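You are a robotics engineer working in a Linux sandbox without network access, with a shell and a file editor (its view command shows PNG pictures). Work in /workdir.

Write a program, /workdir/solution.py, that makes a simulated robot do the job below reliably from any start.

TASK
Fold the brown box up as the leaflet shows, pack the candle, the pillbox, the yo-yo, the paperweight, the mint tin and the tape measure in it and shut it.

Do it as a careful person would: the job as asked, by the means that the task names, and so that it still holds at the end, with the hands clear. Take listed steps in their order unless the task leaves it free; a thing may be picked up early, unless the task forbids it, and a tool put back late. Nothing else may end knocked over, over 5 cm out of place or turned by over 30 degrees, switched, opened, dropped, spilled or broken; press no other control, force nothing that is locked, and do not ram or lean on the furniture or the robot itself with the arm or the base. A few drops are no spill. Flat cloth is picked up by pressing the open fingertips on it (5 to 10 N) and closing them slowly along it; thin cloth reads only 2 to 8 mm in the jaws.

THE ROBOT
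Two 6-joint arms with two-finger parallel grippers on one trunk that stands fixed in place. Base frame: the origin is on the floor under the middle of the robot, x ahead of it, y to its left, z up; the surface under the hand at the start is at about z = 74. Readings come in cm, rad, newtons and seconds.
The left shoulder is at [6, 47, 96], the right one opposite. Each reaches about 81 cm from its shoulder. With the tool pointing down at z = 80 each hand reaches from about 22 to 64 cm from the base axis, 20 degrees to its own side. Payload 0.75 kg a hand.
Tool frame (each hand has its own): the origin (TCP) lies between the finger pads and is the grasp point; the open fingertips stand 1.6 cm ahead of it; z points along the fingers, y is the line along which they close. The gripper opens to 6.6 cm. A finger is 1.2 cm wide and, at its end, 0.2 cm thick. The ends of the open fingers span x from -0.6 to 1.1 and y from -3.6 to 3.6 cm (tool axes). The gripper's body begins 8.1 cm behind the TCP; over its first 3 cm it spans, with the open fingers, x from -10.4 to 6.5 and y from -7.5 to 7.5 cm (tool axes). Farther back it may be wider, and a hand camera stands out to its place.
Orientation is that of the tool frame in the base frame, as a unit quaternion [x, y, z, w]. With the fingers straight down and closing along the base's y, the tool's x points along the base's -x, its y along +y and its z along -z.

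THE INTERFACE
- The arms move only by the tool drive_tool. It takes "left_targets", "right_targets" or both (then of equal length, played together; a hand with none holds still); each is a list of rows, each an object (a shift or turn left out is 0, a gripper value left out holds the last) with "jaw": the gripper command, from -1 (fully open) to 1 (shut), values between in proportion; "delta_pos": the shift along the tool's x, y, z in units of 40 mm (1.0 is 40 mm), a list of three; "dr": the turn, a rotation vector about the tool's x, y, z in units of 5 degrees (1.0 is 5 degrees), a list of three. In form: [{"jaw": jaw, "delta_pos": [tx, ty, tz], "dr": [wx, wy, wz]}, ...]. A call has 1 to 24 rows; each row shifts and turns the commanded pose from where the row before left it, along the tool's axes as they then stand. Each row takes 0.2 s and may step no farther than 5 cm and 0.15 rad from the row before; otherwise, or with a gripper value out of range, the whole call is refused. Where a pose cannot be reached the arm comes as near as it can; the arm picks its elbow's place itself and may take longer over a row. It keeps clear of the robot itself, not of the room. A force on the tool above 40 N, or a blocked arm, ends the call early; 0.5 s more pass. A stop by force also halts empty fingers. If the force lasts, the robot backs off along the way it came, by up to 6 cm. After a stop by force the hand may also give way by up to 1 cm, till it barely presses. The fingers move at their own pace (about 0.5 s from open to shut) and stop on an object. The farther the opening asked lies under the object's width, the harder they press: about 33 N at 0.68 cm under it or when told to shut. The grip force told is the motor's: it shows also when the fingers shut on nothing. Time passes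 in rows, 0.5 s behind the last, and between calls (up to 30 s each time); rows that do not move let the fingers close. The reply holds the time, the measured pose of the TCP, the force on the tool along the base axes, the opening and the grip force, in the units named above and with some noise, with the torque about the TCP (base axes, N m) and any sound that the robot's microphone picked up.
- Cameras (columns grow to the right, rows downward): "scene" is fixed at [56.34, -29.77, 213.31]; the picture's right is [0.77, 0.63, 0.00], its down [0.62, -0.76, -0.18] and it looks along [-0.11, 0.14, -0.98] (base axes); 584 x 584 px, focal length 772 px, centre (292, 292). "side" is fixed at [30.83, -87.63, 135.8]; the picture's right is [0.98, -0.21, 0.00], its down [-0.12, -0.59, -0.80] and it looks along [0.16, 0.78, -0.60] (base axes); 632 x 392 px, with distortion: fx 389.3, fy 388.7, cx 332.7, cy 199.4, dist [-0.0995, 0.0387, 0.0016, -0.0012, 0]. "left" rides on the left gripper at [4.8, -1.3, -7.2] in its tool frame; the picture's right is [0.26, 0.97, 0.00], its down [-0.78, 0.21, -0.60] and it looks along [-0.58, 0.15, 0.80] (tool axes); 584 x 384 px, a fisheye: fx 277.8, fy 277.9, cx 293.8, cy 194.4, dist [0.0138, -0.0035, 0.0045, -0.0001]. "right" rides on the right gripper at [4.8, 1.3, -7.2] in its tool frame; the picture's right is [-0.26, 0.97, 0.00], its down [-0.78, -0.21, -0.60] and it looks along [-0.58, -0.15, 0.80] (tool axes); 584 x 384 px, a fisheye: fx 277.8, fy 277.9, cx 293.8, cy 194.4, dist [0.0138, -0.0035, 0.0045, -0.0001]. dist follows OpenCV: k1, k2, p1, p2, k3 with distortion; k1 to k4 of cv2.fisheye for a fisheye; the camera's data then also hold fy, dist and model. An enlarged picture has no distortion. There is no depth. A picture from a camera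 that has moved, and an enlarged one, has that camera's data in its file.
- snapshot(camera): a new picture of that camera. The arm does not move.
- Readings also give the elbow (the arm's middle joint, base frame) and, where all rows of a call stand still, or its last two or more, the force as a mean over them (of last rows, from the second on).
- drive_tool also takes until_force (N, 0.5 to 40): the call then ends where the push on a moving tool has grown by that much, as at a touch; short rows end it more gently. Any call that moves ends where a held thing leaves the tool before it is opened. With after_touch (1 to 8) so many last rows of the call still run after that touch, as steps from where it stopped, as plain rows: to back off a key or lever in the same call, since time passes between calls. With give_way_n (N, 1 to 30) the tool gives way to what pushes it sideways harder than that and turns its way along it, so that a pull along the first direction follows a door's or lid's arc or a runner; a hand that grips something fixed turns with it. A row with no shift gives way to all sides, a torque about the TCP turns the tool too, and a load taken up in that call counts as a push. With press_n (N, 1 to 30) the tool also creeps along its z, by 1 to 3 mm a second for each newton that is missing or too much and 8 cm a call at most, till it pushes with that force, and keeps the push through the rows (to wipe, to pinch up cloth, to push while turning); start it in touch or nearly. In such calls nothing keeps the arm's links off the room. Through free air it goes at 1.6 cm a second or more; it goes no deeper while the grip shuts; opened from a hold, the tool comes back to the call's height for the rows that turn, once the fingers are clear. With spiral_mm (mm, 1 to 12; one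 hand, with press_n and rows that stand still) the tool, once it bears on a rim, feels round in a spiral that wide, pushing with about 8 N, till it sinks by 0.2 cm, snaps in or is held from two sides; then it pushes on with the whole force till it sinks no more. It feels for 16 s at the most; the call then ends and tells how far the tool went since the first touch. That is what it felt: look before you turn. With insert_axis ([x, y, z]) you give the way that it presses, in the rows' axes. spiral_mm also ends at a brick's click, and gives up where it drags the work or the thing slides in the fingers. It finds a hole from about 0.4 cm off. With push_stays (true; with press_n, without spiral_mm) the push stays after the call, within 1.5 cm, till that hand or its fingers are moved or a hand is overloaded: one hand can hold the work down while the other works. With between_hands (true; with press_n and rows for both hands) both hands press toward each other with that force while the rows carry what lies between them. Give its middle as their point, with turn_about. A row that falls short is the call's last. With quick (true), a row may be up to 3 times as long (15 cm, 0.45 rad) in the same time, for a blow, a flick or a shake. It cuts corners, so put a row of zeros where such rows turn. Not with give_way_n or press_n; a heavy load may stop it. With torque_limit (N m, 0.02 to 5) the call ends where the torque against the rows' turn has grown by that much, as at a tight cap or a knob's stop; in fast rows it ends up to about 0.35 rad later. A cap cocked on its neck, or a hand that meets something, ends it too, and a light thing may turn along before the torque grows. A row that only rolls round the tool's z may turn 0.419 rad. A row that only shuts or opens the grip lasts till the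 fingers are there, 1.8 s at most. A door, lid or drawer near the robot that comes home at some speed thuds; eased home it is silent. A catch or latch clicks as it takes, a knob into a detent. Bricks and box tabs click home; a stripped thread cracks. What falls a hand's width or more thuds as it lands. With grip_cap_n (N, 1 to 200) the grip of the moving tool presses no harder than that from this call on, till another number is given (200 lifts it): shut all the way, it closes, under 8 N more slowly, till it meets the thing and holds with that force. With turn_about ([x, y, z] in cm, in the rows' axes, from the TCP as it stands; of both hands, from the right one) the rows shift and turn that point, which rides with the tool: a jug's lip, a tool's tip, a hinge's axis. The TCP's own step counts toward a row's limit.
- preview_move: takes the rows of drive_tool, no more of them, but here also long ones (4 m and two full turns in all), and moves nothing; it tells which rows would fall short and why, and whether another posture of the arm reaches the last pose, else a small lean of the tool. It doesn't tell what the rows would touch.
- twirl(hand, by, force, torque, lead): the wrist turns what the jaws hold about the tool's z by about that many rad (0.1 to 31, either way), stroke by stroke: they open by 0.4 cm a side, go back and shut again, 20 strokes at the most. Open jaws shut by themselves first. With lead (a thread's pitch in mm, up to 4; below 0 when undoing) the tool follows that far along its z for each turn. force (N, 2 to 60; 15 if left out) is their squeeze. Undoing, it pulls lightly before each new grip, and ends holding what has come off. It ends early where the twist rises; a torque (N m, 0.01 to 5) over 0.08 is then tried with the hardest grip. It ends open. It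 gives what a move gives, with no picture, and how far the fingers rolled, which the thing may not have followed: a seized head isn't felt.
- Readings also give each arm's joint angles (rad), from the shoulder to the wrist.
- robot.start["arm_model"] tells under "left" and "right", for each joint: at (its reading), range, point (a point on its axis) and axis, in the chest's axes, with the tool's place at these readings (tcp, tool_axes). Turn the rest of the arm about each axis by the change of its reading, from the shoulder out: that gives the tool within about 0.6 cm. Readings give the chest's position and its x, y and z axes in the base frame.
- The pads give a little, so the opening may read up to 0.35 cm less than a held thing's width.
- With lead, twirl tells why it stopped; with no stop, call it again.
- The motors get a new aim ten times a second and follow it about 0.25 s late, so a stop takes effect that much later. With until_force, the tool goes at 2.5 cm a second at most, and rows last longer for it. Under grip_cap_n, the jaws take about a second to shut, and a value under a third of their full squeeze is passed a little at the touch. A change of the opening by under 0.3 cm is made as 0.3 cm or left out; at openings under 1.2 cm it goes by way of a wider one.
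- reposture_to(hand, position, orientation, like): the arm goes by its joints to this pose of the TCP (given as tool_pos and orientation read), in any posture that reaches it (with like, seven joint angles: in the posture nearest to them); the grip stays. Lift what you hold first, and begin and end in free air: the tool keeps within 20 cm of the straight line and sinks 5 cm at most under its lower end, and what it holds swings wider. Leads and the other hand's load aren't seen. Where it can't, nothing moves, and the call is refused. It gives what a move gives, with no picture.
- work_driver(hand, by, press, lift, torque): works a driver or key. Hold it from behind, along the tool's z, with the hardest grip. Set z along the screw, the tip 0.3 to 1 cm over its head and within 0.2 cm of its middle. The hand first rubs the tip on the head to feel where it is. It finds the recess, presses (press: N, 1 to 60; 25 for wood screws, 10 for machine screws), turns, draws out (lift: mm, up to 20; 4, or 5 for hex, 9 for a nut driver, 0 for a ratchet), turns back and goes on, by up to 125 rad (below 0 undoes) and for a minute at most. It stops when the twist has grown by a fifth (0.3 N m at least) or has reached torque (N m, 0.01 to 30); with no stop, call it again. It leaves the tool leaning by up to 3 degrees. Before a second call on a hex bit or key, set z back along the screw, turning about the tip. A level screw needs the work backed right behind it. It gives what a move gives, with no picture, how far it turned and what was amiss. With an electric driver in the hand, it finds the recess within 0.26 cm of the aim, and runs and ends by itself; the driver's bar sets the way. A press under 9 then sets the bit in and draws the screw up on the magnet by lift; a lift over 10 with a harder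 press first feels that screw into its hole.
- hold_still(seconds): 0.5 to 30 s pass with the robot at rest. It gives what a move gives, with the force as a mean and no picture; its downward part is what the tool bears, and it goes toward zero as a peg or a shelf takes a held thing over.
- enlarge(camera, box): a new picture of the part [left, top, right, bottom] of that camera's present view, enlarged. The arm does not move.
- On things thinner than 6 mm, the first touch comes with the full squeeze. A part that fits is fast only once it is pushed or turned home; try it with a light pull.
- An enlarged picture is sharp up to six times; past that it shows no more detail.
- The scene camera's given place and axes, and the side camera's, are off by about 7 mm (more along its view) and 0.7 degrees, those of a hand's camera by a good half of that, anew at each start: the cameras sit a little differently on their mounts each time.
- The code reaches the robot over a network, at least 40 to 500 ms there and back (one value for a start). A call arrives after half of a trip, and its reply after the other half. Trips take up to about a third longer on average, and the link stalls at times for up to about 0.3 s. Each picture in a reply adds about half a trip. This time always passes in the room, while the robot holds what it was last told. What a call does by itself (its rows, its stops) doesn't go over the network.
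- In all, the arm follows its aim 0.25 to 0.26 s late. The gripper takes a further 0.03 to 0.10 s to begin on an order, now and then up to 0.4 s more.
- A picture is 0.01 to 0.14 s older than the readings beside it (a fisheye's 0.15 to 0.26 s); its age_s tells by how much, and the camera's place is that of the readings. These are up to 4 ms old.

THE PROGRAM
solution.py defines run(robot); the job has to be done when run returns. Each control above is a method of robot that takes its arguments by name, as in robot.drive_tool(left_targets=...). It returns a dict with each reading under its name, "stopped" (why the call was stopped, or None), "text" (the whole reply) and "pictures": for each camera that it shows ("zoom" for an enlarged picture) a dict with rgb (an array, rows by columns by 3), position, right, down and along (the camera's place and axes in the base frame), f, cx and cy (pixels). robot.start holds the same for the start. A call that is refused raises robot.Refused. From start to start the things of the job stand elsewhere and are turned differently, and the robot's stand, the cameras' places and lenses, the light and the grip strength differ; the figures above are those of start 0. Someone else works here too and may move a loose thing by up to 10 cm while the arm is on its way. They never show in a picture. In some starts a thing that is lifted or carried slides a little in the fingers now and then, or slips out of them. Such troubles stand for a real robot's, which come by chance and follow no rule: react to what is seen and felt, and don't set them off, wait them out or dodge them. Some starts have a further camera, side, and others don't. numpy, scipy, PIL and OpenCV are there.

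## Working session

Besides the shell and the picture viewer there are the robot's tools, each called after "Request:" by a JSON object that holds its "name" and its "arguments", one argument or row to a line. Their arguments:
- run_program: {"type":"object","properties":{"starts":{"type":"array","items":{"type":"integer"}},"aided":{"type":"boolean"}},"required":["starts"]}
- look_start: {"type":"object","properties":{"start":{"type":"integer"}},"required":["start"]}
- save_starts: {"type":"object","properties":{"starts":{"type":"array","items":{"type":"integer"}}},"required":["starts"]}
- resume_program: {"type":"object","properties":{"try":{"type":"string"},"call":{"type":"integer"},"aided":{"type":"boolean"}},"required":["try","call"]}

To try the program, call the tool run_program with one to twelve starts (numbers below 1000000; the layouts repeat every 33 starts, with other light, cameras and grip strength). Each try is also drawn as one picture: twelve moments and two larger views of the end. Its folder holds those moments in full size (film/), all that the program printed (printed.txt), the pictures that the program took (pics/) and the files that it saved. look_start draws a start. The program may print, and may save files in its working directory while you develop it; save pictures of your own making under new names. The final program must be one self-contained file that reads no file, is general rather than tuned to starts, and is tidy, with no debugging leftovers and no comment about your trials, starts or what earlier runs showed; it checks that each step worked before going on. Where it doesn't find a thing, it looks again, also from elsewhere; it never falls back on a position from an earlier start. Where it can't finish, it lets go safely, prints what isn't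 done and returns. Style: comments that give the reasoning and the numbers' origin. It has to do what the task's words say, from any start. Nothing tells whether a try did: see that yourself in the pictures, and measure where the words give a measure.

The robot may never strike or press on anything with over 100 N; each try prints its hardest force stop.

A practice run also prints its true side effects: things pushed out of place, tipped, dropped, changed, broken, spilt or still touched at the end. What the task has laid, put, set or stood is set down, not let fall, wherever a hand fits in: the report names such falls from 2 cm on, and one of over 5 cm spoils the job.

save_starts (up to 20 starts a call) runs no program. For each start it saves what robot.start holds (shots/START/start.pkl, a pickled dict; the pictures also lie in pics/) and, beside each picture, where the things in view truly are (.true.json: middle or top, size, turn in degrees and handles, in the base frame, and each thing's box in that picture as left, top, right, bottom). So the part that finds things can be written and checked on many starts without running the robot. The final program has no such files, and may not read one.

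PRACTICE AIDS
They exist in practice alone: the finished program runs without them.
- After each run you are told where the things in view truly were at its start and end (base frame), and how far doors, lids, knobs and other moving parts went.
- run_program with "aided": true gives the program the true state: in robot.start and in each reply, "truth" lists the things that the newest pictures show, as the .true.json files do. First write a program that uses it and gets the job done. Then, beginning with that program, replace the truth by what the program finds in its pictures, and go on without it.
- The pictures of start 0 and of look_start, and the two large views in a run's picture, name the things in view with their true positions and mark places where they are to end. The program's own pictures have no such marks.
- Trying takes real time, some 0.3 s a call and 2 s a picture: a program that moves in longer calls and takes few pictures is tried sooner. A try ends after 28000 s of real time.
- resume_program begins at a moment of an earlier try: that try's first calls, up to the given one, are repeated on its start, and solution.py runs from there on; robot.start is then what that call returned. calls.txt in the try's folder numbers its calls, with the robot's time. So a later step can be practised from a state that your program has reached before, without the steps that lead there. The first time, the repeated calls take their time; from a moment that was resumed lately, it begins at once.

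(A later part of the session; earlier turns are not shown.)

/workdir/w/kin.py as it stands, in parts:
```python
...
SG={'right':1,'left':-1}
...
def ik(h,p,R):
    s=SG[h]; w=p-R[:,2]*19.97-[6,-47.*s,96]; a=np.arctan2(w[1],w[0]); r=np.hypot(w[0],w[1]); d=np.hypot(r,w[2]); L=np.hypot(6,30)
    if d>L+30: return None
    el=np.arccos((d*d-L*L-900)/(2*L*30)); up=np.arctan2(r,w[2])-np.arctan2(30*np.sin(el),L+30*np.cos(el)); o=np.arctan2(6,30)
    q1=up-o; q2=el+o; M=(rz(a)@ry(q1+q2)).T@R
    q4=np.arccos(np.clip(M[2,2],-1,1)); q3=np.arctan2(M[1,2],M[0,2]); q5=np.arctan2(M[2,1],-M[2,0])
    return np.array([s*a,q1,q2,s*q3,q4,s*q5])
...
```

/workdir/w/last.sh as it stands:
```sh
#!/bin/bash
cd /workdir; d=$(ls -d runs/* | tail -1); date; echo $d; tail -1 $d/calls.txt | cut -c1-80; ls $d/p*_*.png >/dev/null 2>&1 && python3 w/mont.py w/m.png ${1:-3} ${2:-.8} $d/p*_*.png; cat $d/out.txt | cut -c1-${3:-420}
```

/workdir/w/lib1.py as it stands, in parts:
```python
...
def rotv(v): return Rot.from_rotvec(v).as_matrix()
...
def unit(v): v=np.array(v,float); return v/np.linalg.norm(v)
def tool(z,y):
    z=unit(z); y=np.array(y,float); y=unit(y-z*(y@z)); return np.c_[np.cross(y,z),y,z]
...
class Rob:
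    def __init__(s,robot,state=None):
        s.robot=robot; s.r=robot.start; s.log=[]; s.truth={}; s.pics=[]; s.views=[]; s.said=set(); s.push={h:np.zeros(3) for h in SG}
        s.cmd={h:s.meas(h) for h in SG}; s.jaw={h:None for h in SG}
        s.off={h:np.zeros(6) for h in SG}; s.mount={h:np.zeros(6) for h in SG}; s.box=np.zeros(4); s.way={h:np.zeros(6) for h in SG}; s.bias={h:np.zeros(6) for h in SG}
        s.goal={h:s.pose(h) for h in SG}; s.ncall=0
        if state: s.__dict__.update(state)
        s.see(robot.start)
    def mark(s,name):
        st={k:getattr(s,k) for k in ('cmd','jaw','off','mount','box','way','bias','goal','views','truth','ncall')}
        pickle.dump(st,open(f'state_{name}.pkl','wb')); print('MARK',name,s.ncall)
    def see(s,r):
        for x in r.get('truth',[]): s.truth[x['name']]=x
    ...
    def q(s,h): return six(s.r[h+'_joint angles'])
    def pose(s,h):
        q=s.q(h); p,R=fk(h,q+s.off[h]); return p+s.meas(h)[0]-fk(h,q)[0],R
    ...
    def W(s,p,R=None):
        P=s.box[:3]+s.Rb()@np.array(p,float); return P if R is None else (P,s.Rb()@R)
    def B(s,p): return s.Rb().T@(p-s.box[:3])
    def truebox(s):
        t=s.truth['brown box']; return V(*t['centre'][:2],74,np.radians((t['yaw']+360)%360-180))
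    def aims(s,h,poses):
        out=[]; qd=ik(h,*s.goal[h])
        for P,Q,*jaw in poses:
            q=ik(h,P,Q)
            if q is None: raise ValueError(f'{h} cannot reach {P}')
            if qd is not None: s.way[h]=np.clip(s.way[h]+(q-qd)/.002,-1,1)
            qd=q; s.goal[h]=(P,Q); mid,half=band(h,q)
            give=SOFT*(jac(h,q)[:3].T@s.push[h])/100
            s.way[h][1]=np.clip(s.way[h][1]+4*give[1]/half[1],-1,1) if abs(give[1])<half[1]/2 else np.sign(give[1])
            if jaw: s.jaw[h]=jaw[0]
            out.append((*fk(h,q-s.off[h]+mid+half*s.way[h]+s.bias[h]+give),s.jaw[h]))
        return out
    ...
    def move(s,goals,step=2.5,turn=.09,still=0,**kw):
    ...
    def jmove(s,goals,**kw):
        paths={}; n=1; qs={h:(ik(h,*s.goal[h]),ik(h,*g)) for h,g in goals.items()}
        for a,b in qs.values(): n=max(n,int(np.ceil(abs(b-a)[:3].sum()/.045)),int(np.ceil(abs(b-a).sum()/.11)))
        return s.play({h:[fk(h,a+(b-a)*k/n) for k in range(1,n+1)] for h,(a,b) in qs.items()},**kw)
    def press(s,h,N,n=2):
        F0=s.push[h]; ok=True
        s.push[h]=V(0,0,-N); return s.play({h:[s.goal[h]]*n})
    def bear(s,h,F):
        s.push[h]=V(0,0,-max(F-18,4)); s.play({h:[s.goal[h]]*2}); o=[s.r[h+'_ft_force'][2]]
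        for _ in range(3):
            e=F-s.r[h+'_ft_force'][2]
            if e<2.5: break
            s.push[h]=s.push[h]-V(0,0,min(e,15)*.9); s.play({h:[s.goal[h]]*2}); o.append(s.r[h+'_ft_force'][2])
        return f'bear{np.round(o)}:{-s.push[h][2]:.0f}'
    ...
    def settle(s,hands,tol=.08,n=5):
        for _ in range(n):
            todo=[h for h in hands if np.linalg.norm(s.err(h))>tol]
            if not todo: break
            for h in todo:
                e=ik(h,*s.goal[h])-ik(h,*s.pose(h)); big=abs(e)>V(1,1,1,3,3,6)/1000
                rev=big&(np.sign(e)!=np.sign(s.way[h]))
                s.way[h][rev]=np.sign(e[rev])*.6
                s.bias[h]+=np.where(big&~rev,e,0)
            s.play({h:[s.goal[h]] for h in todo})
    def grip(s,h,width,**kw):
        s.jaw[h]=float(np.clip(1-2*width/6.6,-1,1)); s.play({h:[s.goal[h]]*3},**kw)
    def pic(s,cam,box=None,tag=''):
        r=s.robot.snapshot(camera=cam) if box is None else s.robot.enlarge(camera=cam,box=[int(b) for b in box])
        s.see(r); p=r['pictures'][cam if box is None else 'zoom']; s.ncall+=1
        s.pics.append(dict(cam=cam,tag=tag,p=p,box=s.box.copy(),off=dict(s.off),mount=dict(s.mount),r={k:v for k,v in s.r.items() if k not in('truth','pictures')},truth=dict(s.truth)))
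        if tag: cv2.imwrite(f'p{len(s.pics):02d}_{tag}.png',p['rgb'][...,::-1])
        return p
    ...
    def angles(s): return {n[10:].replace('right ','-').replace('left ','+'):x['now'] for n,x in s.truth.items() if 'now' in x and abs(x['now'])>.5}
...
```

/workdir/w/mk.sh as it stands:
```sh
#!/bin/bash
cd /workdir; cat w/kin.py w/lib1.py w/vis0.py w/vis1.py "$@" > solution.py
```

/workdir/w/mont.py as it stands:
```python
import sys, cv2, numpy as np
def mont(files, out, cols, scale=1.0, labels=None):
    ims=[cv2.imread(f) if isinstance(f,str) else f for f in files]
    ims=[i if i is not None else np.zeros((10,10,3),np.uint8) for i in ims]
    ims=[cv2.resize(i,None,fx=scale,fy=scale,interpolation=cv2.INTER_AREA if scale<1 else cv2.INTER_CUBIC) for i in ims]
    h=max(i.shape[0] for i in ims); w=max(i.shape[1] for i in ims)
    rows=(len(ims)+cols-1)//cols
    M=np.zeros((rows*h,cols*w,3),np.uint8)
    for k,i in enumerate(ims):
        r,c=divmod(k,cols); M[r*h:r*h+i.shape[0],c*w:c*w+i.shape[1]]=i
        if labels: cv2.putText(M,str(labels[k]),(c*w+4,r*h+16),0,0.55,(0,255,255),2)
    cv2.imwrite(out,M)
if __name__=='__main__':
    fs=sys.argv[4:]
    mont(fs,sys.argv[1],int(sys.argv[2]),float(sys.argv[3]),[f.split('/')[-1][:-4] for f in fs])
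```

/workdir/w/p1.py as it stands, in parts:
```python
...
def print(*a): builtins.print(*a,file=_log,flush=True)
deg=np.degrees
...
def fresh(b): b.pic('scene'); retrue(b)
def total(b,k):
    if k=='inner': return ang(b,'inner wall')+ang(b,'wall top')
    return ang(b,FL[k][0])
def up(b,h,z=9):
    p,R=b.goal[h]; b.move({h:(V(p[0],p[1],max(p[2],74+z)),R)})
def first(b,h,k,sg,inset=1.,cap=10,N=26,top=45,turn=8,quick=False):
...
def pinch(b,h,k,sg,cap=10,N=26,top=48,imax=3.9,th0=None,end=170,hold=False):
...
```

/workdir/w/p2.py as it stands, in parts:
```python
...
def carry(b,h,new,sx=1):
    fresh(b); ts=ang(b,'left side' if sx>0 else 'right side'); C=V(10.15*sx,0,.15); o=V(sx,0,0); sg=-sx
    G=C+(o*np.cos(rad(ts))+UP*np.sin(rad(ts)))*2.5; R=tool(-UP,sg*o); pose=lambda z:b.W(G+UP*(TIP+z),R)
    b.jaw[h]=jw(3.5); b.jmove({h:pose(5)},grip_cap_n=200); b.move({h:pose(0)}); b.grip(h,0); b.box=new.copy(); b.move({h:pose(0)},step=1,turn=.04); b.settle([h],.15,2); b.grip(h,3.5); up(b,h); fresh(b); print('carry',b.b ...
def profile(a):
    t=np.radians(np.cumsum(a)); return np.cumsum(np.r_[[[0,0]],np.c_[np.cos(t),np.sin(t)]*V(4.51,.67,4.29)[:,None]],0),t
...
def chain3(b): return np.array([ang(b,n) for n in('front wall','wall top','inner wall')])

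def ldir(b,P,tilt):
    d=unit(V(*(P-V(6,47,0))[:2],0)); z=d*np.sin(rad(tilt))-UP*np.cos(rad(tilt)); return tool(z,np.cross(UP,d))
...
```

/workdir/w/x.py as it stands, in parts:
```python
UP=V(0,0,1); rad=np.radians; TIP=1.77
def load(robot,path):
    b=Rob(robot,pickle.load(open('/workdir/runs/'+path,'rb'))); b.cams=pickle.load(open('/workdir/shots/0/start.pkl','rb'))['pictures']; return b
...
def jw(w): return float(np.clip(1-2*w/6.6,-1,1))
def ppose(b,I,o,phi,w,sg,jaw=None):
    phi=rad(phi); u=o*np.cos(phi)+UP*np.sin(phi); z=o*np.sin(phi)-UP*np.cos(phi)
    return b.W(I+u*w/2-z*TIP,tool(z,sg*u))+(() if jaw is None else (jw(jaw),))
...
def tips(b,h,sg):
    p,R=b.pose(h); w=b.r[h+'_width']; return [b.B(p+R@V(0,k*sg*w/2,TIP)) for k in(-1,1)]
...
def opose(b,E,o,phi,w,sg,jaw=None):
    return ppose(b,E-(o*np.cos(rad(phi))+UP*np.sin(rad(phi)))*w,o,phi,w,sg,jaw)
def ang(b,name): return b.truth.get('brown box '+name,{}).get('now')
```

```bash
cd /workdir
python3 - <<'E'
s=open('/workdir/w/p2.py').read()
a=s.index("def ldir(")
s=s[:a]+'''
def easy(h,pose,c,q2=.5):
    P,R,*j=pose; d=unit(V(*(P-V(6,-47*SG[h],0))[:2],0)); ax=np.cross(d,UP)
    for t in range(0,50):
        Q=rotv(ax*rad(t)); q=ik(h,c+Q@(P-c),Q@R)
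        if q is not None and q[2]>q2: break
    return (c+Q@(P-c),Q@R,*j)
def pin(b,at,F=24,tilt=20):
    h='right'; z=V(0,np.sin(rad(tilt)),-np.cos(rad(tilt))); R=tool(z,V(1,0,0)); p=lambda dz:b.W(V(*at,dz)-z*TIP,R)
    b.jaw[h]=jw(4); b.jmove({h:p(8)},grip_cap_n=200); b.move({h:p(.3)},step=1.5); print('pin',R[:,0],b.bear(h,F))
def st(b,tag,C,k):
    t=b.truebox(); a=b.angles(); h='left'
    print(tag,(tips(b,h,1)[k]-C)[1:].round(1),chain3(b).round(),'ears',a.get('-front ear'),a.get('+front ear'),'sides',a.get('-side'),a.get('+side'),'box',b.B(t[:3])[:2].round(1),round(deg(t[3]-b.box[3])),'w',b.r[h+'_width'],b.r[h+'_finger_force'],'tilt',round(deg(np.arccos(-b.pose(h)[1][2,2]))),b.r[h+'_ft_force'])
def stroke1(b,x=0):
    h='left'; C=V(x,8.65,.15); o=V(0,1,0); p,t=profile(chain3(b)); w=5.5
    L=lambda y,z,phi:easy(h,opose(b,C+V(0,y,z),o,phi,w,1),b.W(C+V(0,y,z)))
    b.jaw[h]=jw(w); y0=p[3,0]+.7; b.jmove({h:L(y0+3,9,-35)}); b.move({h:L(y0+1.5,2.5,-40)}); b.move({h:L(y0,.5,-40)}); b.settle([h]); st(b,'at',C,1)
    path=[(8.2,.5,-40),(7.9,1.6,-40)]+[(7.8*np.cos(rad(t)),7.8*np.sin(rad(t)),-40+(t-22)*.33) for t in range(22,107,14)]
    for k,(y,z,phi) in enumerate(path):
        b.move({h:L(y,z,phi)},step=.7); st(b,f'{y:.1f},{z:.1f}',C,1)
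        if k in(3,8): b.pic('scene',[200,170,380,350],'f')
    b.move({h:L(3,7.8,-25)}); b.move({h:L(6,7.5,-25)}); b.move({h:L(8,12,-15)}); st(b,'rest',C,1)
def stroke2(b,x=-3):
    h='left'; C=V(x,8.65,.15); o=V(0,1,0); p,t=profile(chain3(b))
    L=lambda y,z,w:easy(h,ppose(b,C+V(0,y,z),o,0,w,1),b.W(C+V(0,y,z)))
    y0=p[3,0]+1.6; z0=p[3,1]-1.7; b.jaw[h]=jw(4); b.move({h:L(y0,z0+5,4)}); b.move({h:L(y0,z0,4)}); b.settle([h]); st(b,'at',C,0)
    path=[(3.5,6.7,4),(1.5,7.3,4),(-.5,7.4,4),(-2,7.0,4),(-3,6,4.5),(-3.4,4.8,4.5),(-3.3,3.9,4.2),(-3.,3.1,3.6),(-2.5,2.5,2.9),(-1.8,2.0,2.0),(-1.2,1.8,1.3),(-.8,1.7,.5)]
    for k,(y,z,w) in enumerate(path):
        b.jaw[h]=jw(w); b.move({h:L(y,z,max(w,.97))},step=.6); st(b,f'{y:.1f},{z:.1f}',C,0)
        if k in(3,6,9): b.pic(h,tag='s')
    b.grip(h,0); st(b,'grip',C,0); b.grip(h,3.5); st(b,'open',C,0); up(b,h,13); st(b,'up',C,0); b.pic('scene',[200,170,380,350],'f')
'''
open('/workdir/w/p2.py','w').write(s)
E
cat > w/e9.py <<'E'
def main(robot):
    b=load(robot,'029_start0/state_ears.pkl'); h='right'; fresh(b); up(b,h,10)
    carry(b,h,V(38,-15,74,0))
    for n in range(3):
        if total(b,'inner')<3: first(b,h,'inner',1)
        elif total(b,'inner')<15: pinch(b,h,'inner',1,N=21,end=70); print(chain3(b))
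    b.mark('L'); fresh(b)
    pin(b,(4,-2)); b.mark('pin'); stroke1(b); b.mark('s1'); stroke2(b); b.mark('rolled')
E
w/mk.sh w/x.py w/p1.py w/p2.py w/e9.py
```

```text
(no output)
```

Request:
{"name": "resume_program", "arguments": {
  "try": "029_start0",
  "call": 632,
  "aided": true
}}

```text
start 0: the program ran to its end; ended at 1006 s after 85 calls; force stops 1, the hardest at 40 N; side effects: favour box is still touched; picture: runs/031_start0/film.png
truly, at the start (base frame, cm): brown box middle [41.4, -15.2, 74.1], turned -172.0 degrees; candle middle [34.2, 22.2, 76.2], turned -90.0 degrees; brown box inside top [41.5, -15.3, 74.3], turned -172.0 degrees; pillbox middle [34.2, 13.2, 75.8], turned -90.0 degrees; yo-yo middle [43.2, 22.1, 76.2], turned -90.0 degrees; paperweight middle [43.2, 13.1, 75.9], turned -90.0 degrees; mint tin middle [52.2, 22.1, 75.7], turned -90.0 degrees; tape measure middle [51.9, 13.1, 75.7], turned -90.0 degrees; blue kit board middle [43.2, 17.6, 74.4], turned -90.0 degrees; brown box right front ear middle [27.7, -5.7, 74.1], turned to -0.0 degrees (shut 90.0, open 0.0); brown box wall top middle [39.7, -1.8, 74.1], turned to -0.0 degrees (shut 90.0, open 0.0); brown box front wall middle [40.0, -4.3, 74.1], turned to -0.0 degrees (shut 90.0, open 0.0); brown box inner wall middle [39.3, 0.8, 74.1], turned to 0.0 degrees (shut 90.0, open 0.0); brown box right side middle [29.1, -16.8, 74.1], turned to 0.0 degrees (shut 90.0, open 0.0); brown box left front ear middle [52.3, -2.4, 74.1], turned to -0.0 degrees (shut 90.0, open 0.0); brown box right back ear middle [30.6, -27.6, 74.1], turned to 0.0 degrees (shut 90.0, open 0.0)
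truly, at the end (base frame, cm): brown box middle [38.7, -17.2, 74.2], turned -179.0 degrees; candle middle [34.2, 22.2, 76.2], turned -90.0 degrees; brown box inside top [38.7, -17.3, 74.3], turned -179.0 degrees; pillbox middle [34.2, 13.2, 75.8], turned -90.0 degrees; yo-yo middle [43.2, 22.1, 76.2], turned -90.0 degrees; paperweight middle [43.2, 13.1, 75.9], turned -90.0 degrees; mint tin middle [52.2, 22.1, 75.7], turned -90.0 degrees; tape measure middle [51.9, 13.1, 75.7], turned -90.0 degrees; brown box left side middle [49.1, -17.0, 76.4], turned to 82.9 degrees (shut 90.0, open 0.0); brown box inner wall middle [38.5, -6.8, 80.2], turned to 10.5 degrees (shut 90.0, open 0.0); brown box left back ear middle [47.1, -26.6, 76.7], turned to 61.7 degrees (shut 90.0, open 0.0); brown box left front ear middle [46.2, -8.3, 76.7], turned to 81.3 degrees (shut 90.0, open 0.0); brown box wall top middle [38.5, -5.7, 77.9], turned to 56.8 degrees (shut 90.0, open 0.0); brown box back wall middle [38.9, -28.1, 74.1], turned to -0.0 degrees (shut 90.0, open 0.0); brown box front wall middle [38.5, -7.1, 75.9], turned to 50.0 degrees (shut 90.0, open 0.0); brown box right front ear middle [31.1, -8.7, 76.6], turned to 83.7 degrees (shut 90.0, open 0.0)
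truly, parts that move: brown box right front ear turns from 90 (shut) to 0 (open) degrees: -0 at the start, -0 to 107.4 on the way, 83.7 at the end; brown box wall top turns from 90 (shut) to 0 (open) degrees: -0 at the start, -0 to 98.1 on the way, 56.8 at the end; brown box front wall turns from 90 (shut) to 0 (open) degrees: -0 at the start, -0.1 to 94.2 on the way, 50 at the end; brown box inner wall turns from 90 (shut) to 0 (open) degrees: 0 at the start, -1.2 to 24.5 on the way, 10.5 at the end; brown box right side turns from 90 (shut) to 0 (open) degrees: 0 at the start, 0 to 81.6 on the way, 81.6 at the end; brown box left front ear turns from 90 (shut) to 0 (open) degrees: -0 at the start, -0 to 108.3 on the way, 81.3 at the end; brown box right back ear turns from 90 (shut) to 0 (open) degrees: 0 at the start, 0 to 66.3 on the way, 65.8 at the end; brown box back wall turns from 90 (shut) to 0 (open) degrees: -0 at the start, -0.8 to -0 on the way, -0 at the end
```

```bash
cd /workdir; w/last.sh 3 .8 320
```

```text
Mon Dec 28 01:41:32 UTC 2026
runs/031_start0
717 1006.2 s enlarge
  ! stops so far: 5, the hardest at 40 N
carry [ 38.28 -15.07  74.     0.  ]
  ! stopped in row 1 (right hand): the held thing left the tool; the commanded pose is now the measured one
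STOP stopped in row 1 (right hand): the held thing left the tool; the commanded pose is now the measured one
inner i1.5 tl0 bear[ 9. 14. 21.]:21 grip6 in(-1.33,0.32) out(4.66,0.31) box0.1 F22 f7.8 | 35/36 a23 w5.8/5.77 f7.8 | 65/53 a46 w5.3/4.55 f5.2 | end in(-0.56,0.59) out(2.54,3.91) box-0.5 F15 f5.2 max 53.2 rest 18.1
[-0.  18.6 -0.5]
MARK L 662
pin [-0.    0.94  0.34] bear[ 9. 17. 23.]:26
MARK pin 669
at [10.   0.4] [ 0. 19. -0.] ears 66.0 64.4 sides 81.6 83.6 box [0.3 0.2] 0 w 5.51 0.0 tilt 40 [6.7, -7.0, -8.5]
8.2,0.5 [8.4 0.7] [ 1. 19.  0.] ears 66.0 64.4 sides 81.6 83.6 box [0.3 0.2] 0 w 5.51 0.1 tilt 40 [-8.7, 11.2, 4.6]
7.9,1.6 [8.2 1.5] [ 4. 22.  1.] ears 66.0 64.4 sides 81.6 83.6 box [0.3 0.2] 0 w 5.51 0.2 tilt 40 [-0.6, 0.7, -8.9]
7.2,2.9 [7.7 2.6] [ 9. 26.  3.] ears 66.0 64.4 sides 81.6 83.6 box [0.3 0.2] 0 w 5.51 1.0 tilt 40 [1.4, 0.6, -9.5]
6.3,4.6 [6.8 4.1] [16. 32.  6.] ears 66.0 64.4 sides 81.6 83.6 box [0.3 0.2] 0 w 5.51 1.1 tilt 35 [-2.7, 3.9, -7.5]
5.0,6.0 [5.5 5.8] [30. 33.  6.] ears 67.6 66.8 sides 81.6 78.5 box [0.3 0.2] 0 w 5.55 0.9 tilt 30 [-11.2, 16.0, 0.8]
3.4,7.0 [3.9 6.9] [44. 34.  6.] ears 71.5 70.8 sides 81.6 74.0 box [0.3 0.2] 0 w 5.55 1.3 tilt 26 [-10.5, 16.9, 0.2]
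1.6,7.6 [1.9 7.7] [58. 34.  6.] ears 78.4 77.4 sides 81.6 72.7 box [0.3 0.2] 0 w 5.51 1.3 tilt 21 [-12.7, 21.9, -1.2]
-0.3,7.8 [-0.1  8. ] [73. 34.  6.] ears 83.8 83.3 sides 81.6 72.7 box [0.3 0.2] 0 w 5.51 0.9 tilt 18 [-12.0, 21.2, -0.2]
-2.1,7.5 [-2.3  8. ] [87. 33.  6.] ears 92.8 93.7 sides 81.6 72.8 box [0.3 0.2] 0 w 5.51 0.4 tilt 22 [5.4, -9.1, 4.0]
rest [ 8.  11.7] [41. 20.  1.] ears 70.0 68.3 sides 81.6 73.0 box [0.3 0.2] 0 w 5.51 0.0 tilt 15 [-0.8, 1.0, -7.1]
MARK s1 691
at [7.4 5.4] [41. 20.  1.] ears 69.9 68.3 sides 81.6 73.0 box [0.3 0.2] 0 w 4.0 0.0 tilt 0 [11.7, -18.5, -4.2]
3.5,6.7 [3.7 7.4] [52. 32.  5.] ears 75.6 74.2 sides 81.6 72.1 box [0.3 0.2] 0 w 3.96 0.2 tilt 1 [-10.6, 19.9, 2.8]
1.5,7.3 [1.6 7.8] [65. 32.  6.] ears 80.8 79.9 sides 81.6 72.0 box [0.3 0.2] 0 w 4.0 0.0 tilt 1 [-11.1, 22.3, 1.4]
-0.5,7.4 [-0.3  7.8] [78. 32.  6.] ears 85.5 85.0 sides 81.6 72.0 box [0.3 0.2] 0 w 4.0 0.0 tilt 3 [-8.3, 18.4, 2.3]
-2.0,7.0 [-2.   7.6] [89. 32.  6.] ears 95.2 96.2 sides 81.6 72.2 box [0.3 0.2] 0 w 4.0 0.0 tilt 7 [-10.0, 20.6, 4.2]
-3.0,6.0 [-3.3  6.9] [94. 41.  9.] ears 106.2 106.5 sides 81.6 74.6 box [0.3 0.2] 0 w 4.48 0.1 tilt 8 [-10.1, 22.0, 3.8]
-3.4,4.8 [-3.6  5.9] [93. 54. 15.] ears 107.4 108.3 sides 81.6 79.5 box [0.3 0.2] 0 w 4.44 0.2 tilt 9 [3.9, -8.1, 10.0]
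-3.3,3.9 [-3.7  5.3] [92. 61. 20.] ears 105.0 105.4 sides 81.6 83.0 box [0.3 0.2] 0 w 4.14 0.1 tilt 9 [5.6, -12.0, 11.3]
-3.0,3.1 [-3.6  4.6] [90. 74. 20.] ears 99.2 100.3 sides 81.6 86.7 box [0.3 0.2] 0 w 3.7 2.9 tilt 10 [-0.2, -0.1, 9.9]
-2.5,2.5 [-3.2  4.4] [91. 75. 21.] ears 99.1 99.2 sides 81.6 87.4 box [0.3 0.1] 0 w 3.15 8.2 tilt 9 [-9.1, 17.4, 10.9]
  ! stops so far: 6, the hardest at 40 N
  ! stopped in row 1 (right hand): the force on the tool passed its limit at 40 N (the readings are from after the stop); the commanded pose is now the measured one
STOP stopped in row 1 (right hand): the force on the tool passed its limit at 40 N (the readings are from after the stop); the commanded pose is now the measured one
-1.8,2.0 [-2.4  4.2] [91. 80. 24.] ears 94.1 96.1 sides 81.6 88.3 box [0.4 0.1] 0 w 2.29 10.9 tilt 9 [-7.1, 14.3, 0.1]
-1.2,1.8 [-2.2  4.3] [91. 88. 18.] ears 91.6 92.7 sides 81.6 89.0 box [ 0.5 -0.4] 1 w 1.63 9.5 tilt 9 [-8.5, 17.3, 12.3]
-0.8,1.7 [-1.9  4.3] [90. 98. 17.] ears 90.0 90.0 sides 81.6 90.1 box [ 0.5 -0.6] 0 w 1.11 20.3 tilt 9 [8.7, -16.7, 4.7]
grip [-1.8  4.3] [90. 98. 17.] ears 89.8 89.8 sides 81.6 90.1 box [ 0.5 -0.6] 0 w 1.07 33.4 tilt 9 [6.5, -11.8, 4.0]
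open [-3.   4.4] [87. 90. 14.] ears 89.4 89.4 sides 81.6 88.9 box [ 0.5 -1.2] 1 w 3.51 0.3 tilt 9 [6.4, -13.0, 4.7]
up [-2.3 12.1] [50. 57. 10.] ears 83.7 81.3 sides 81.6 82.9 box [ 0.5 -1.3] 1 w 3.48 0.1 tilt 7 [-5.8, 12.0, 0.9]
MARK rolled 717
```

View /workdir/w/m.png

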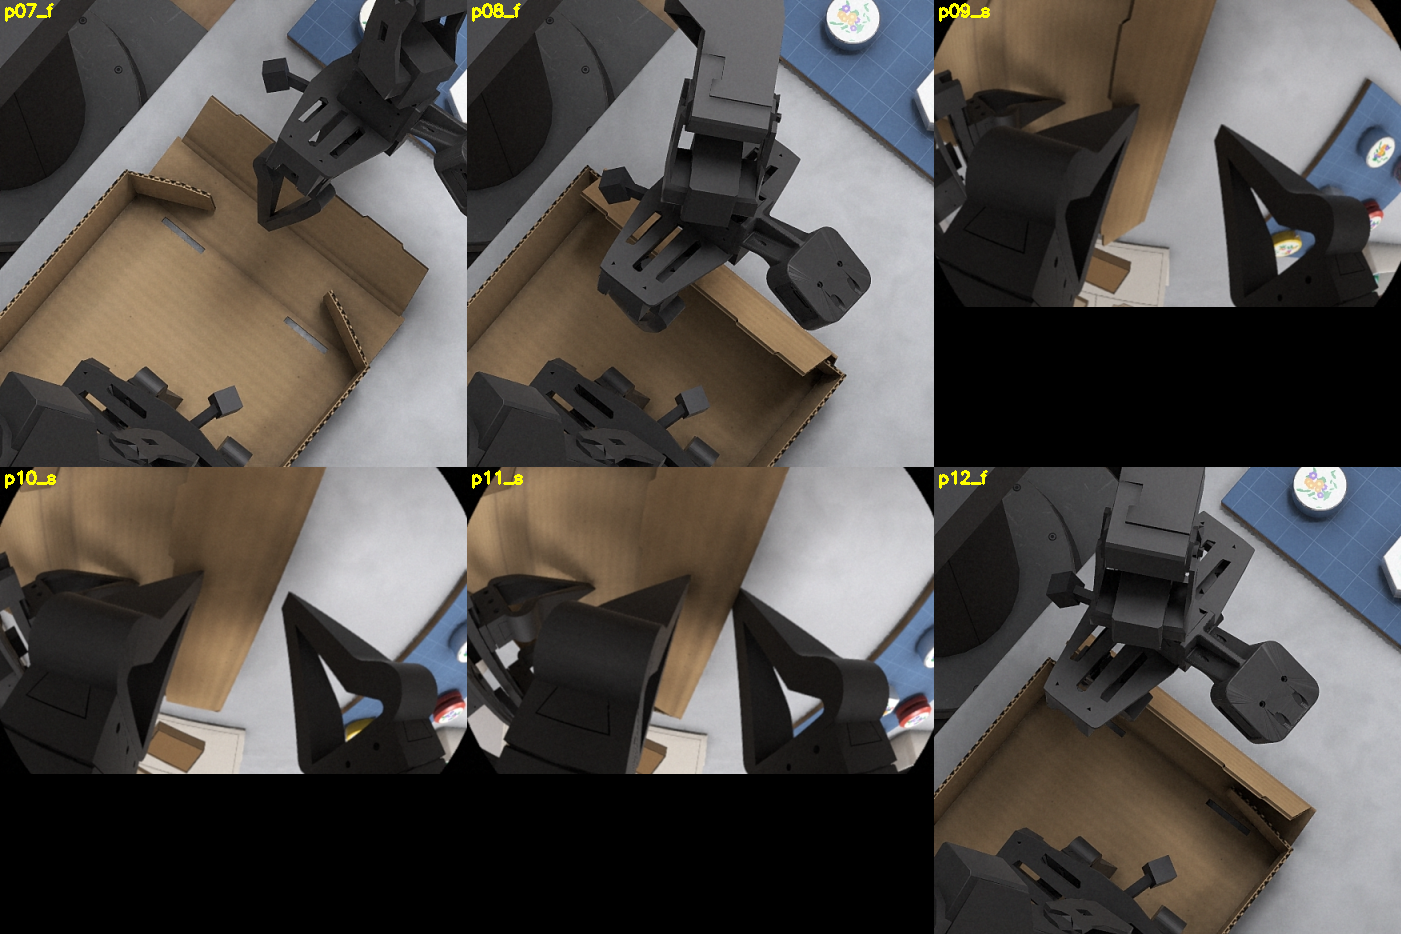

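```bash
cd /workdir; python3 - <<'E'
s=open('/workdir/w/p2.py').read()
a=s.index("    path=[(3.5,6.7,4)")
s=s[:a]+'''    path=[(3.5,6.7,4,0),(1.5,7.3,4,0),(-.5,7.4,4,0),(-2,7.0,4.3,1),(-3,6,4.8,0),(-3.4,4.8,5,1),(-3.3,3.9,4.8,1),(-3.,3.1,4.2,1),(-2.5,2.5,3.3,1),(-1.8,2.0,2.2,1),(-1.2,1.8,1.3,1),(-.8,1.7,.5,0)]
    for k,(y,z,w,se) in enumerate(path):
        b.jaw[h]=jw(w); b.move({h:L(y,z,max(w,.97))},step=.6)
        if se: b.settle([h],.2,2)
        st(b,f'{y:.1f},{z:.1f}',C,0)
        if k in(6,8,10): b.pic(h,tag='s')
    b.grip(h,0); st(b,'grip',C,0); b.grip(h,3.5); st(b,'open',C,0); up(b,h,13); st(b,'up',C,0); b.pic('scene',[200,170,380,350],'f')
'''
open('/workdir/w/p2.py','w').write(s)
E
cat > w/e9.py <<'E'
def main(robot):
    b=load(robot,'031_start0/state_s1.pkl'); b.push['right']=V(0,0,-26)
    stroke2(b); b.mark('rolled')
E
w/mk.sh w/x.py w/p1.py w/p2.py w/e9.py
```

```text
(no output)
```

Request:
{"name": "resume_program", "arguments": {
  "try": "031_start0",
  "call": 691,
  "aided": true
}}

```text
start 0: the program ran to its end; ended at 998 s after 23 calls; force stops 1, the hardest at 44 N; side effects: favour box is still touched; favour box inner is still touched; picture: runs/032_start0/film.png
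truly, at the start (base frame, cm): brown box middle [41.4, -15.2, 74.1], turned -172.0 degrees; candle middle [34.2, 22.2, 76.2], turned -90.0 degrees; brown box inside top [41.5, -15.3, 74.3], turned -172.0 degrees; pillbox middle [34.2, 13.2, 75.8], turned -90.0 degrees; yo-yo middle [43.2, 22.1, 76.2], turned -90.0 degrees; paperweight middle [43.2, 13.1, 75.9], turned -90.0 degrees; mint tin middle [52.2, 22.1, 75.7], turned -90.0 degrees; tape measure middle [51.9, 13.1, 75.7], turned -90.0 degrees; blue kit board middle [43.2, 17.6, 74.4], turned -90.0 degrees; brown box right front ear middle [27.7, -5.7, 74.1], turned to -0.0 degrees (shut 90.0, open 0.0); brown box wall top middle [39.7, -1.8, 74.1], turned to -0.0 degrees (shut 90.0, open 0.0); brown box front wall middle [40.0, -4.3, 74.1], turned to -0.0 degrees (shut 90.0, open 0.0); brown box inner wall middle [39.3, 0.8, 74.1], turned to 0.0 degrees (shut 90.0, open 0.0); brown box right side middle [29.1, -16.8, 74.1], turned to 0.0 degrees (shut 90.0, open 0.0); brown box left front ear middle [52.3, -2.4, 74.1], turned to -0.0 degrees (shut 90.0, open 0.0); brown box right back ear middle [30.6, -27.6, 74.1], turned to 0.0 degrees (shut 90.0, open 0.0)
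truly, at the end (base frame, cm): brown box middle [38.6, -15.9, 74.1], turned -180.0 degrees; candle middle [34.2, 22.2, 76.2], turned -90.0 degrees; brown box inside top [38.6, -16.0, 74.3], turned -180.0 degrees; pillbox middle [34.2, 13.2, 75.8], turned -90.0 degrees; yo-yo middle [43.2, 22.1, 76.2], turned -90.0 degrees; paperweight middle [43.2, 13.1, 75.9], turned -90.0 degrees; mint tin middle [52.2, 22.1, 75.7], turned -90.0 degrees; tape measure middle [51.9, 13.1, 75.7], turned -90.0 degrees; brown box wall top middle [38.6, -7.7, 78.8], turned to 65.8 degrees (shut 90.0, open 0.0); brown box inner wall middle [38.6, -10.2, 78.8], turned to 26.2 degrees (shut 90.0, open 0.0); brown box front wall middle [38.6, -7.3, 76.4], turned to 91.7 degrees (shut 90.0, open 0.0); brown box right front ear middle [30.8, -9.0, 76.6], turned to 118.0 degrees (shut 90.0, open 0.0); brown box left side middle [48.9, -15.8, 76.4], turned to 86.1 degrees (shut 90.0, open 0.0); brown box left back ear middle [46.7, -25.4, 76.5], turned to 61.7 degrees (shut 90.0, open 0.0); brown box back wall middle [38.7, -26.8, 74.2], turned to 0.0 degrees (shut 90.0, open 0.0); brown box left front ear middle [46.3, -8.8, 76.6], turned to 116.5 degrees (shut 90.0, open 0.0)
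truly, parts that move: brown box right front ear turns from 90 (shut) to 0 (open) degrees: -0 at the start, -0 to 120.2 on the way, 118 at the end; brown box wall top turns from 90 (shut) to 0 (open) degrees: -0 at the start, -0 to 65.8 on the way, 65.8 at the end; brown box front wall turns from 90 (shut) to 0 (open) degrees: -0 at the start, -0.1 to 94.7 on the way, 91.7 at the end; brown box inner wall turns from 90 (shut) to 0 (open) degrees: 0 at the start, -1.2 to 29 on the way, 26.2 at the end; brown box right side turns from 90 (shut) to 0 (open) degrees: 0 at the start, 0 to 81.6 on the way, 81.6 at the end; brown box left front ear turns from 90 (shut) to 0 (open) degrees: -0 at the start, -0 to 118.2 on the way, 116.5 at the end; brown box right back ear turns from 90 (shut) to 0 (open) degrees: 0 at the start, 0 to 66.3 on the way, 65.8 at the end; brown box back wall turns from 90 (shut) to 0 (open) degrees: -0 at the start, -0.8 to -0 on the way, 0 at the end
```

```bash
cd /workdir; w/last.sh 2 .8 320
```

```text
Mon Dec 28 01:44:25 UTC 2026
runs/032_start0
714 997.8 s drive_tool
  ! stops so far: 5, the hardest at 40 N
at [7.2 5.6] [41. 20.  1.] ears 69.9 68.3 sides 81.6 73.0 box [0.3 0.2] 0 w 4.0 0.0 tilt 0 [11.8, -17.6, -4.5]
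3.5,6.7 [3.5 7.5] [50. 34.  7.] ears 74.7 73.2 sides 81.6 72.1 box [0.3 0.2] 0 w 3.96 0.1 tilt 0 [-10.4, 20.1, 3.5]
1.5,7.3 [1.6 7.9] [63. 34.  7.] ears 80.1 79.1 sides 81.6 72.0 box [0.3 0.2] 0 w 4.0 0.1 tilt 0 [-11.3, 23.7, 2.6]
-0.5,7.4 [-0.5  7.9] [76. 34.  7.] ears 85.1 84.6 sides 81.6 72.0 box [0.3 0.2] 0 w 4.0 0.1 tilt 3 [-10.6, 21.9, 2.8]
-2.0,7.0 [-2.1  7. ] [90. 37.  8.] ears 97.8 99.1 sides 81.6 73.0 box [0.3 0.2] 0 w 4.29 0.1 tilt 7 [12.6, -23.6, 2.9]
-3.0,6.0 [-3.1  6.4] [94. 44. 11.] ears 108.3 108.2 sides 81.6 75.7 box [0.3 0.2] 0 w 4.74 0.1 tilt 8 [-2.5, 5.8, 6.4]
-3.4,4.8 [-3.7  5.4] [94. 57. 17.] ears 118.7 116.4 sides 81.6 79.6 box [0.4 0.1] 0 w 4.92 0.1 tilt 8 [-9.7, 24.6, 9.0]
-3.3,3.9 [-3.8  5.1] [94. 55. 27.] ears 120.2 118.1 sides 81.6 81.2 box [ 0.4 -0. ] 0 w 4.88 0.0 tilt 9 [8.6, -13.2, 35.5]
  ! left hand out of reach, approached as far as the arm can: row 1 (row 1: joint 2 at its end (1 is at the shoulder); short by 0.8 cm and 0.017 rad)
  ! stops so far: 6, the hardest at 44 N
  ! stopped in row 1 (left hand): the force on the tool passed its limit at 44 N (the readings are from after the stop); the commanded pose is now the measured one
Traceback (most recent call last):
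  File "solution.py", line 388, in run
    try: main(robot)
         ~~~~^^^^^^^
  File "solution.py", line 487, in main
    stroke2(b); b.mark('rolled')
    ~~~~~~~^^^
  File "solution.py", line 481, in stroke2
    if se: b.settle([h],.2,2)
           ~~~~~~~~^^^^^^^^^^
  File "solution.py", line 137, in settle
    s.play({h:[s.goal[h]] for h in todo})
    ~~~~~~^^^^^^^^^^^^^^^^^^^^^^^^^^^^^^^
  File "solution.py", line 98, in play
    if 'out of reach' in s.r['text']: raise ValueError('short')
                                      ^^^^^^^^^^^^^^^^^^^^^^^^^
ValueError: short
```

```bash
cd /workdir
python3 - <<'E'
s=open('/workdir/w/lib1.py').read()
s=s.replace("        s.see(robot.start)\n","        s.see(robot.start)\n        for h in SG:\n            if s.bias[h].ndim==1: s.bias[h]=np.zeros((2,6))\n")
s=s.replace("mid+half*s.way[h]+s.bias[h]+give","mid+half*s.way[h]+s.bias[h].mean(0)+(s.bias[h][1]-s.bias[h][0])/2*s.way[h]+give")
s=s.replace("s.bias[h]+=np.where(big&~rev,e,0)","s.bias[h][(e>0).astype(int),np.arange(6)]+=np.where(big&~rev,e,0)")
s=s.replace("'goal','views','truth','ncall')","'goal','views','truth','ncall','push')")
open('/workdir/w/lib1.py','w').write(s)
s=open('/workdir/w/p2.py').read()
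a=s.index("    path=[(3.5,6.7,4,0)")
s=s[:a]+'''    path=[(3.5,6.5,4,0),(1.8,7.0,4,0),(0,7.0,4,1),(-1.3,6.3,4.3,0),(-2.1,5.3,4.6,0),(-2.4,4.3,4.8,0),(-2.4,3.4,4.8,1),(-2.1,2.6,4.2,1),(-1.9,2.2,2.9,1),(-1.5,1.9,1.9,0),(-1.1,1.8,1.2,0),(-.8,1.7,.5,0)]
    for k,(y,z,w,se) in enumerate(path):
        b.push[h]=V(0,-1.5,0) if k<3 else V(0,-1,-3) if k<5 else V(0,0,-4)
        b.jaw[h]=jw(w); b.move({h:L(y,z,max(w,.97))},step=.6)
        if se: b.settle([h],.3,1)
        st(b,f'{y:.1f},{z:.1f}',C,0)
        if k in(6,8,10): b.pic(h,tag='s')
    b.push[h]=V(0,0,0); b.grip(h,0); st(b,'grip',C,0); b.grip(h,3.5); st(b,'open',C,0); up(b,h,13); st(b,'up',C,0); b.pic('scene',[200,170,380,350],'f')
def shift(b,d):
    P,R=b.goal['right']; L,Q=b.goal['left']; b.move({'right':(P+d,R),'left':(L+d,Q)},step=1); fresh(b); print('shift',b.box)
'''
open('/workdir/w/p2.py','w').write(s)
E
cat > w/e9.py <<'E'
def main(robot):
    b=load(robot,'031_start0/state_s1.pkl'); b.push['right']=V(0,0,-26)
    shift(b,V(0,5,0)); b.mark('sh'); stroke2(b); b.mark('rolled')
E
w/mk.sh w/x.py w/p1.py w/p2.py w/e9.py
```

```text
(no output)
```

Request:
{"name": "resume_program", "arguments": {
  "try": "031_start0",
  "call": 691,
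  "aided": true
}}

```text
start 0: the program ran to its end; ended at 1008 s after 31 calls; force stops 2, the hardest at 56 N; side effects: none; picture: runs/033_start0/film.png
truly, at the start (base frame, cm): brown box middle [41.4, -15.2, 74.1], turned -172.0 degrees; candle middle [34.2, 22.2, 76.2], turned -90.0 degrees; brown box inside top [41.5, -15.3, 74.3], turned -172.0 degrees; pillbox middle [34.2, 13.2, 75.8], turned -90.0 degrees; yo-yo middle [43.2, 22.1, 76.2], turned -90.0 degrees; paperweight middle [43.2, 13.1, 75.9], turned -90.0 degrees; mint tin middle [52.2, 22.1, 75.7], turned -90.0 degrees; tape measure middle [51.9, 13.1, 75.7], turned -90.0 degrees; blue kit board middle [43.2, 17.6, 74.4], turned -90.0 degrees; brown box right front ear middle [27.7, -5.7, 74.1], turned to -0.0 degrees (shut 90.0, open 0.0); brown box wall top middle [39.7, -1.8, 74.1], turned to -0.0 degrees (shut 90.0, open 0.0); brown box front wall middle [40.0, -4.3, 74.1], turned to -0.0 degrees (shut 90.0, open 0.0); brown box inner wall middle [39.3, 0.8, 74.1], turned to 0.0 degrees (shut 90.0, open 0.0); brown box right side middle [29.1, -16.8, 74.1], turned to 0.0 degrees (shut 90.0, open 0.0); brown box left front ear middle [52.3, -2.4, 74.1], turned to -0.0 degrees (shut 90.0, open 0.0); brown box right back ear middle [30.6, -27.6, 74.1], turned to 0.0 degrees (shut 90.0, open 0.0)
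truly, at the end (base frame, cm): brown box middle [39.7, -12.4, 74.2], turned 179.0 degrees; candle middle [34.2, 22.2, 76.2], turned -90.0 degrees; brown box inside top [39.7, -12.6, 74.3], turned 179.0 degrees; pillbox middle [34.2, 13.2, 75.8], turned -90.0 degrees; yo-yo middle [43.2, 22.1, 76.2], turned -90.0 degrees; paperweight middle [43.2, 13.1, 75.9], turned -90.0 degrees; mint tin middle [52.2, 22.1, 75.7], turned -90.0 degrees; tape measure middle [51.9, 13.1, 75.7], turned -90.0 degrees; brown box left side middle [49.9, -12.7, 76.4], turned to 89.3 degrees (shut 90.0, open 0.0); brown box wall top middle [39.9, -4.1, 78.7], turned to 75.3 degrees (shut 90.0, open 0.0); brown box left back ear middle [47.5, -22.2, 76.4], turned to 61.4 degrees (shut 90.0, open 0.0); brown box back wall middle [39.5, -23.4, 74.2], turned to -0.0 degrees (shut 90.0, open 0.0); brown box inner wall middle [39.9, -4.5, 76.6], turned to 103.5 degrees (shut 90.0, open 0.0); brown box front wall middle [39.9, -3.8, 76.4], turned to 89.6 degrees (shut 90.0, open 0.0); brown box right front ear middle [32.6, -3.9, 76.4], turned to 89.6 degrees (shut 90.0, open 0.0); brown box left front ear middle [47.3, -4.3, 76.4], turned to 89.6 degrees (shut 90.0, open 0.0)
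truly, parts that move: brown box right front ear turns from 90 (shut) to 0 (open) degrees: -0 at the start, -0 to 124.1 on the way, 89.6 at the end; brown box wall top turns from 90 (shut) to 0 (open) degrees: -0 at the start, -0 to 97.2 on the way, 75.3 at the end; brown box front wall turns from 90 (shut) to 0 (open) degrees: -0 at the start, -0 to 97 on the way, 89.6 at the end; brown box inner wall turns from 90 (shut) to 0 (open) degrees: 0 at the start, 0 to 109.7 on the way, 103.5 at the end; brown box right side turns from 90 (shut) to 0 (open) degrees: 0 at the start, 0 to 90.2 on the way, 90.1 at the end; brown box left front ear turns from 90 (shut) to 0 (open) degrees: -0 at the start, -0 to 123.3 on the way, 89.6 at the end; brown box right back ear turns from 90 (shut) to 0 (open) degrees: 0 at the start, 0 to 65.8 on the way, 65.8 at the end; brown box left side turns from 90 (shut) to 0 (open) degrees: 73 at the start, 71.8 to 90.1 on the way, 89.3 at the end
```

```bash
cd /workdir; w/last.sh 2 .8 320
```

```text
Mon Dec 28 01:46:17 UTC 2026
runs/033_start0
722 1007.7 s enlarge
  ! stops so far: 5, the hardest at 40 N
shift [ 39.38 -12.97  74.    -0.02]
MARK sh 693
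at [7.5 5.5] [40. 20.  1.] ears 69.1 67.5 sides 81.6 73.0 box [0.2 0.2] 0 w 4.0 0.1 tilt 0 [12.1, -15.5, -4.6]
3.5,6.5 [3.4 7. ] [49. 39.  8.] ears 74.0 72.5 sides 81.6 72.0 box [0.2 0.2] 0 w 3.96 0.2 tilt 0 [-8.7, 15.2, 5.6]
1.8,7.0 [1.6 7.4] [61. 38.  8.] ears 79.4 78.4 sides 81.6 71.8 box [0.2 0.2] 0 w 4.0 0.1 tilt 1 [-11.0, 19.3, 2.4]
0.0,7.0 [0.  7.3] [77. 33.  6.] ears 85.2 84.7 sides 81.6 71.8 box [0.2 0.2] 0 w 4.0 0.0 tilt 0 [-10.8, 22.0, 1.9]
-1.3,6.3 [-1.1  6.1] [91. 34.  6.] ears 98.2 99.2 sides 81.6 72.5 box [0.2 0.2] 0 w 4.25 0.1 tilt 0 [-11.2, 22.8, 4.2]
-2.1,5.3 [-2.   5.5] [96. 47.  9.] ears 113.1 112.7 sides 81.6 74.7 box [0.2 0.2] 0 w 4.48 0.1 tilt 0 [-10.6, 21.9, 8.6]
-2.4,4.3 [-2.3  5.3] [97. 54.  9.] ears 122.3 120.7 sides 81.6 75.5 box [0.2 0.2] 0 w 4.55 0.0 tilt 0 [-13.8, 25.4, 20.2]
  ! stops so far: 6, the hardest at 56 N
  ! stopped in row 1 (left hand): the force on the tool passed its limit at 56 N (the readings are from after the stop); the commanded pose is now the measured one
STOP stopped in row 1 (left hand): the force on the tool passed its limit at 56 N (the readings are from after the stop); the commanded pose is now the measured one
-2.4,3.4 [-2.4  5.2] [96. 58.  9.] ears 123.6 123.3 sides 81.6 75.8 box [0.3 0.1] 1 w 4.74 0.1 tilt 1 [-7.0, 14.3, 2.3]
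  ! stops so far: 7, the hardest at 56 N
  ! stopped in row 5 (left hand): the force on the tool passed its limit at 40 N (the readings are from after the stop); the commanded pose is now the measured one
STOP stopped in row 5 (left hand): the force on the tool passed its limit at 40 N (the readings are from after the stop); the commanded pose is now the measured one
-2.1,2.6 [-3.2  5.3] [94. 59.  8.] ears 113.7 113.5 sides 81.6 78.7 box [ 0.7 -0.8] 2 w 3.92 0.0 tilt 4 [6.2, -9.7, 2.4]
-1.9,2.2 [-1.2  0.3] [88. 97. 58.] ears 89.5 113.5 sides 90.2 90.1 box [-0.   1.7] 0 w 2.92 1.7 tilt 1 [-5.6, 9.3, 3.1]
-1.5,1.9 [-0.8  0.4] [88. 86. 78.] ears 89.5 113.5 sides 90.1 89.7 box [0.1 1.4] 0 w 2.15 13.8 tilt 1 [-11.2, 22.6, 5.2]
-1.1,1.8 [-0.8  0.3] [89. 73. 98.] ears 89.6 89.5 sides 90.1 89.5 box [0.3 0.8] 0 w 1.52 14.9 tilt 0 [7.9, -14.1, 11.8]
-0.8,1.7 [-0.4  0.3] [ 90.  70. 110.] ears 89.6 89.6 sides 90.1 89.4 box [0.3 0.5] 0 w 0.85 16.8 tilt 1 [4.6, -10.4, 10.2]
grip [-0.4  0.3] [ 90.  71. 109.] ears 89.6 89.6 sides 90.1 89.3 box [0.3 0.5] 0 w 0.81 32.8 tilt 1 [0.2, -1.7, 7.0]
open [-1.6  0.1] [ 90.  75. 104.] ears 89.6 89.6 sides 90.1 89.3 box [0.4 0.5] 0 w 3.51 0.1 tilt 0 [-7.3, 13.0, 4.8]
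up [-1.5  9.6] [ 90.  75. 104.] ears 89.6 89.6 sides 90.1 89.3 box [0.3 0.6] 0 w 3.51 0.1 tilt 1 [-4.3, 7.8, 2.1]
MARK rolled 722
```

```bash
cd /workdir
python3 - <<'E'
s=open('/workdir/w/p2.py').read()
a=s.index("def stroke2(")
s=s[:a]+'''def hold_side(b,sx=-1,y=-4,new=None):
    h='right'; ts=ang(b,'left side' if sx>0 else 'right side'); C=V(10.15*sx,y,.15); o=V(sx,0,0)
    R=tool(-UP,V(1,0,0)); pose=lambda z,t=ts:b.W(C+(o*np.cos(rad(t))+UP*np.sin(rad(t)))*1.8+UP*(TIP+z),R)
    b.jaw[h]=jw(3.5); b.jmove({h:pose(5)},grip_cap_n=200); b.move({h:pose(0)}); b.settle([h],.15,2); b.grip(h,0)
    if new is not None: b.box=new.copy()
    b.move({h:pose(0,90)},step=1,turn=.04); b.settle([h],.15,2); b.press(h,4); fresh(b); print('hold',b.box,b.angles())
def stroke2(b,x=-4):
    h='left'; C=V(x,8.65,.15); o=V(0,1,0); p,t=profile(chain3(b))
    L=lambda y,z,w:easy(h,ppose(b,C+V(0,y,z),o,0,w,1),b.W(C+V(0,y,z)))
    y0=p[3,0]+1.6; z0=p[3,1]-1.2; b.jaw[h]=jw(4); b.jmove({h:L(y0,z0+5,4)}); b.move({h:L(y0,z0,4)}); b.settle([h],.2,2); st(b,'at',C,0)
    path=[(3.5,6.7,4,0),(1.5,7.3,4,0),(-.5,7.4,4,0),(-2,7.1,4.3,0),(-3.1,6.1,4.8,0),(-3.6,4.8,5.2,0),(-3.5,3.7,5.2,0),(-3.1,2.8,4.8,1),(-2.5,2.1,3.8,1),(-1.8,1.7,2.4,0),(-1.2,1.5,1.4,0),(-.8,1.5,.5,0)]
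    for k,(y,z,w,se) in enumerate(path):
        b.push[h]=V(0,-1.5,0) if k<3 else V(0,-1,-3) if k<5 else V(0,0,-4)
        b.jaw[h]=jw(w); b.move({h:L(y,z,max(w,.97))},step=.6)
        if se: b.settle([h],.3,1)
        st(b,f'{y:.1f},{z:.1f}',C,0)
        if k in(6,8,10): b.pic(h,tag='s')
    b.push[h]=V(0,0,0); b.grip(h,0); st(b,'grip',C,0); b.grip(h,3.5); st(b,'open',C,0); up(b,h,9); st(b,'up',C,0); fresh(b)
    b.jaw[h]=1; b.move({h:L(-.35,6,0)}); b.settle([h],.1,2); b.move({h:L(-.35,4.8,0)},step=.5); print(b.bear(h,22)); st(b,'pressed',C,0); b.press(h,0); up(b,h,10); st(b,'up',C,0)
    b.pic('scene',[200,170,380,350],'f')
'''
open('/workdir/w/p2.py','w').write(s)
E
cat > w/e9.py <<'E'
def main(robot):
    b=load(robot,'031_start0/state_s1.pkl'); b.push['right']=V(0,0,0); up(b,'right',10); fresh(b)
    hold_side(b,new=V(38.5,-12,74,0)); b.mark('sh'); stroke2(b); b.mark('rolled')
E
w/mk.sh w/x.py w/p1.py w/p2.py w/e9.py
```

```text
(no output)
```

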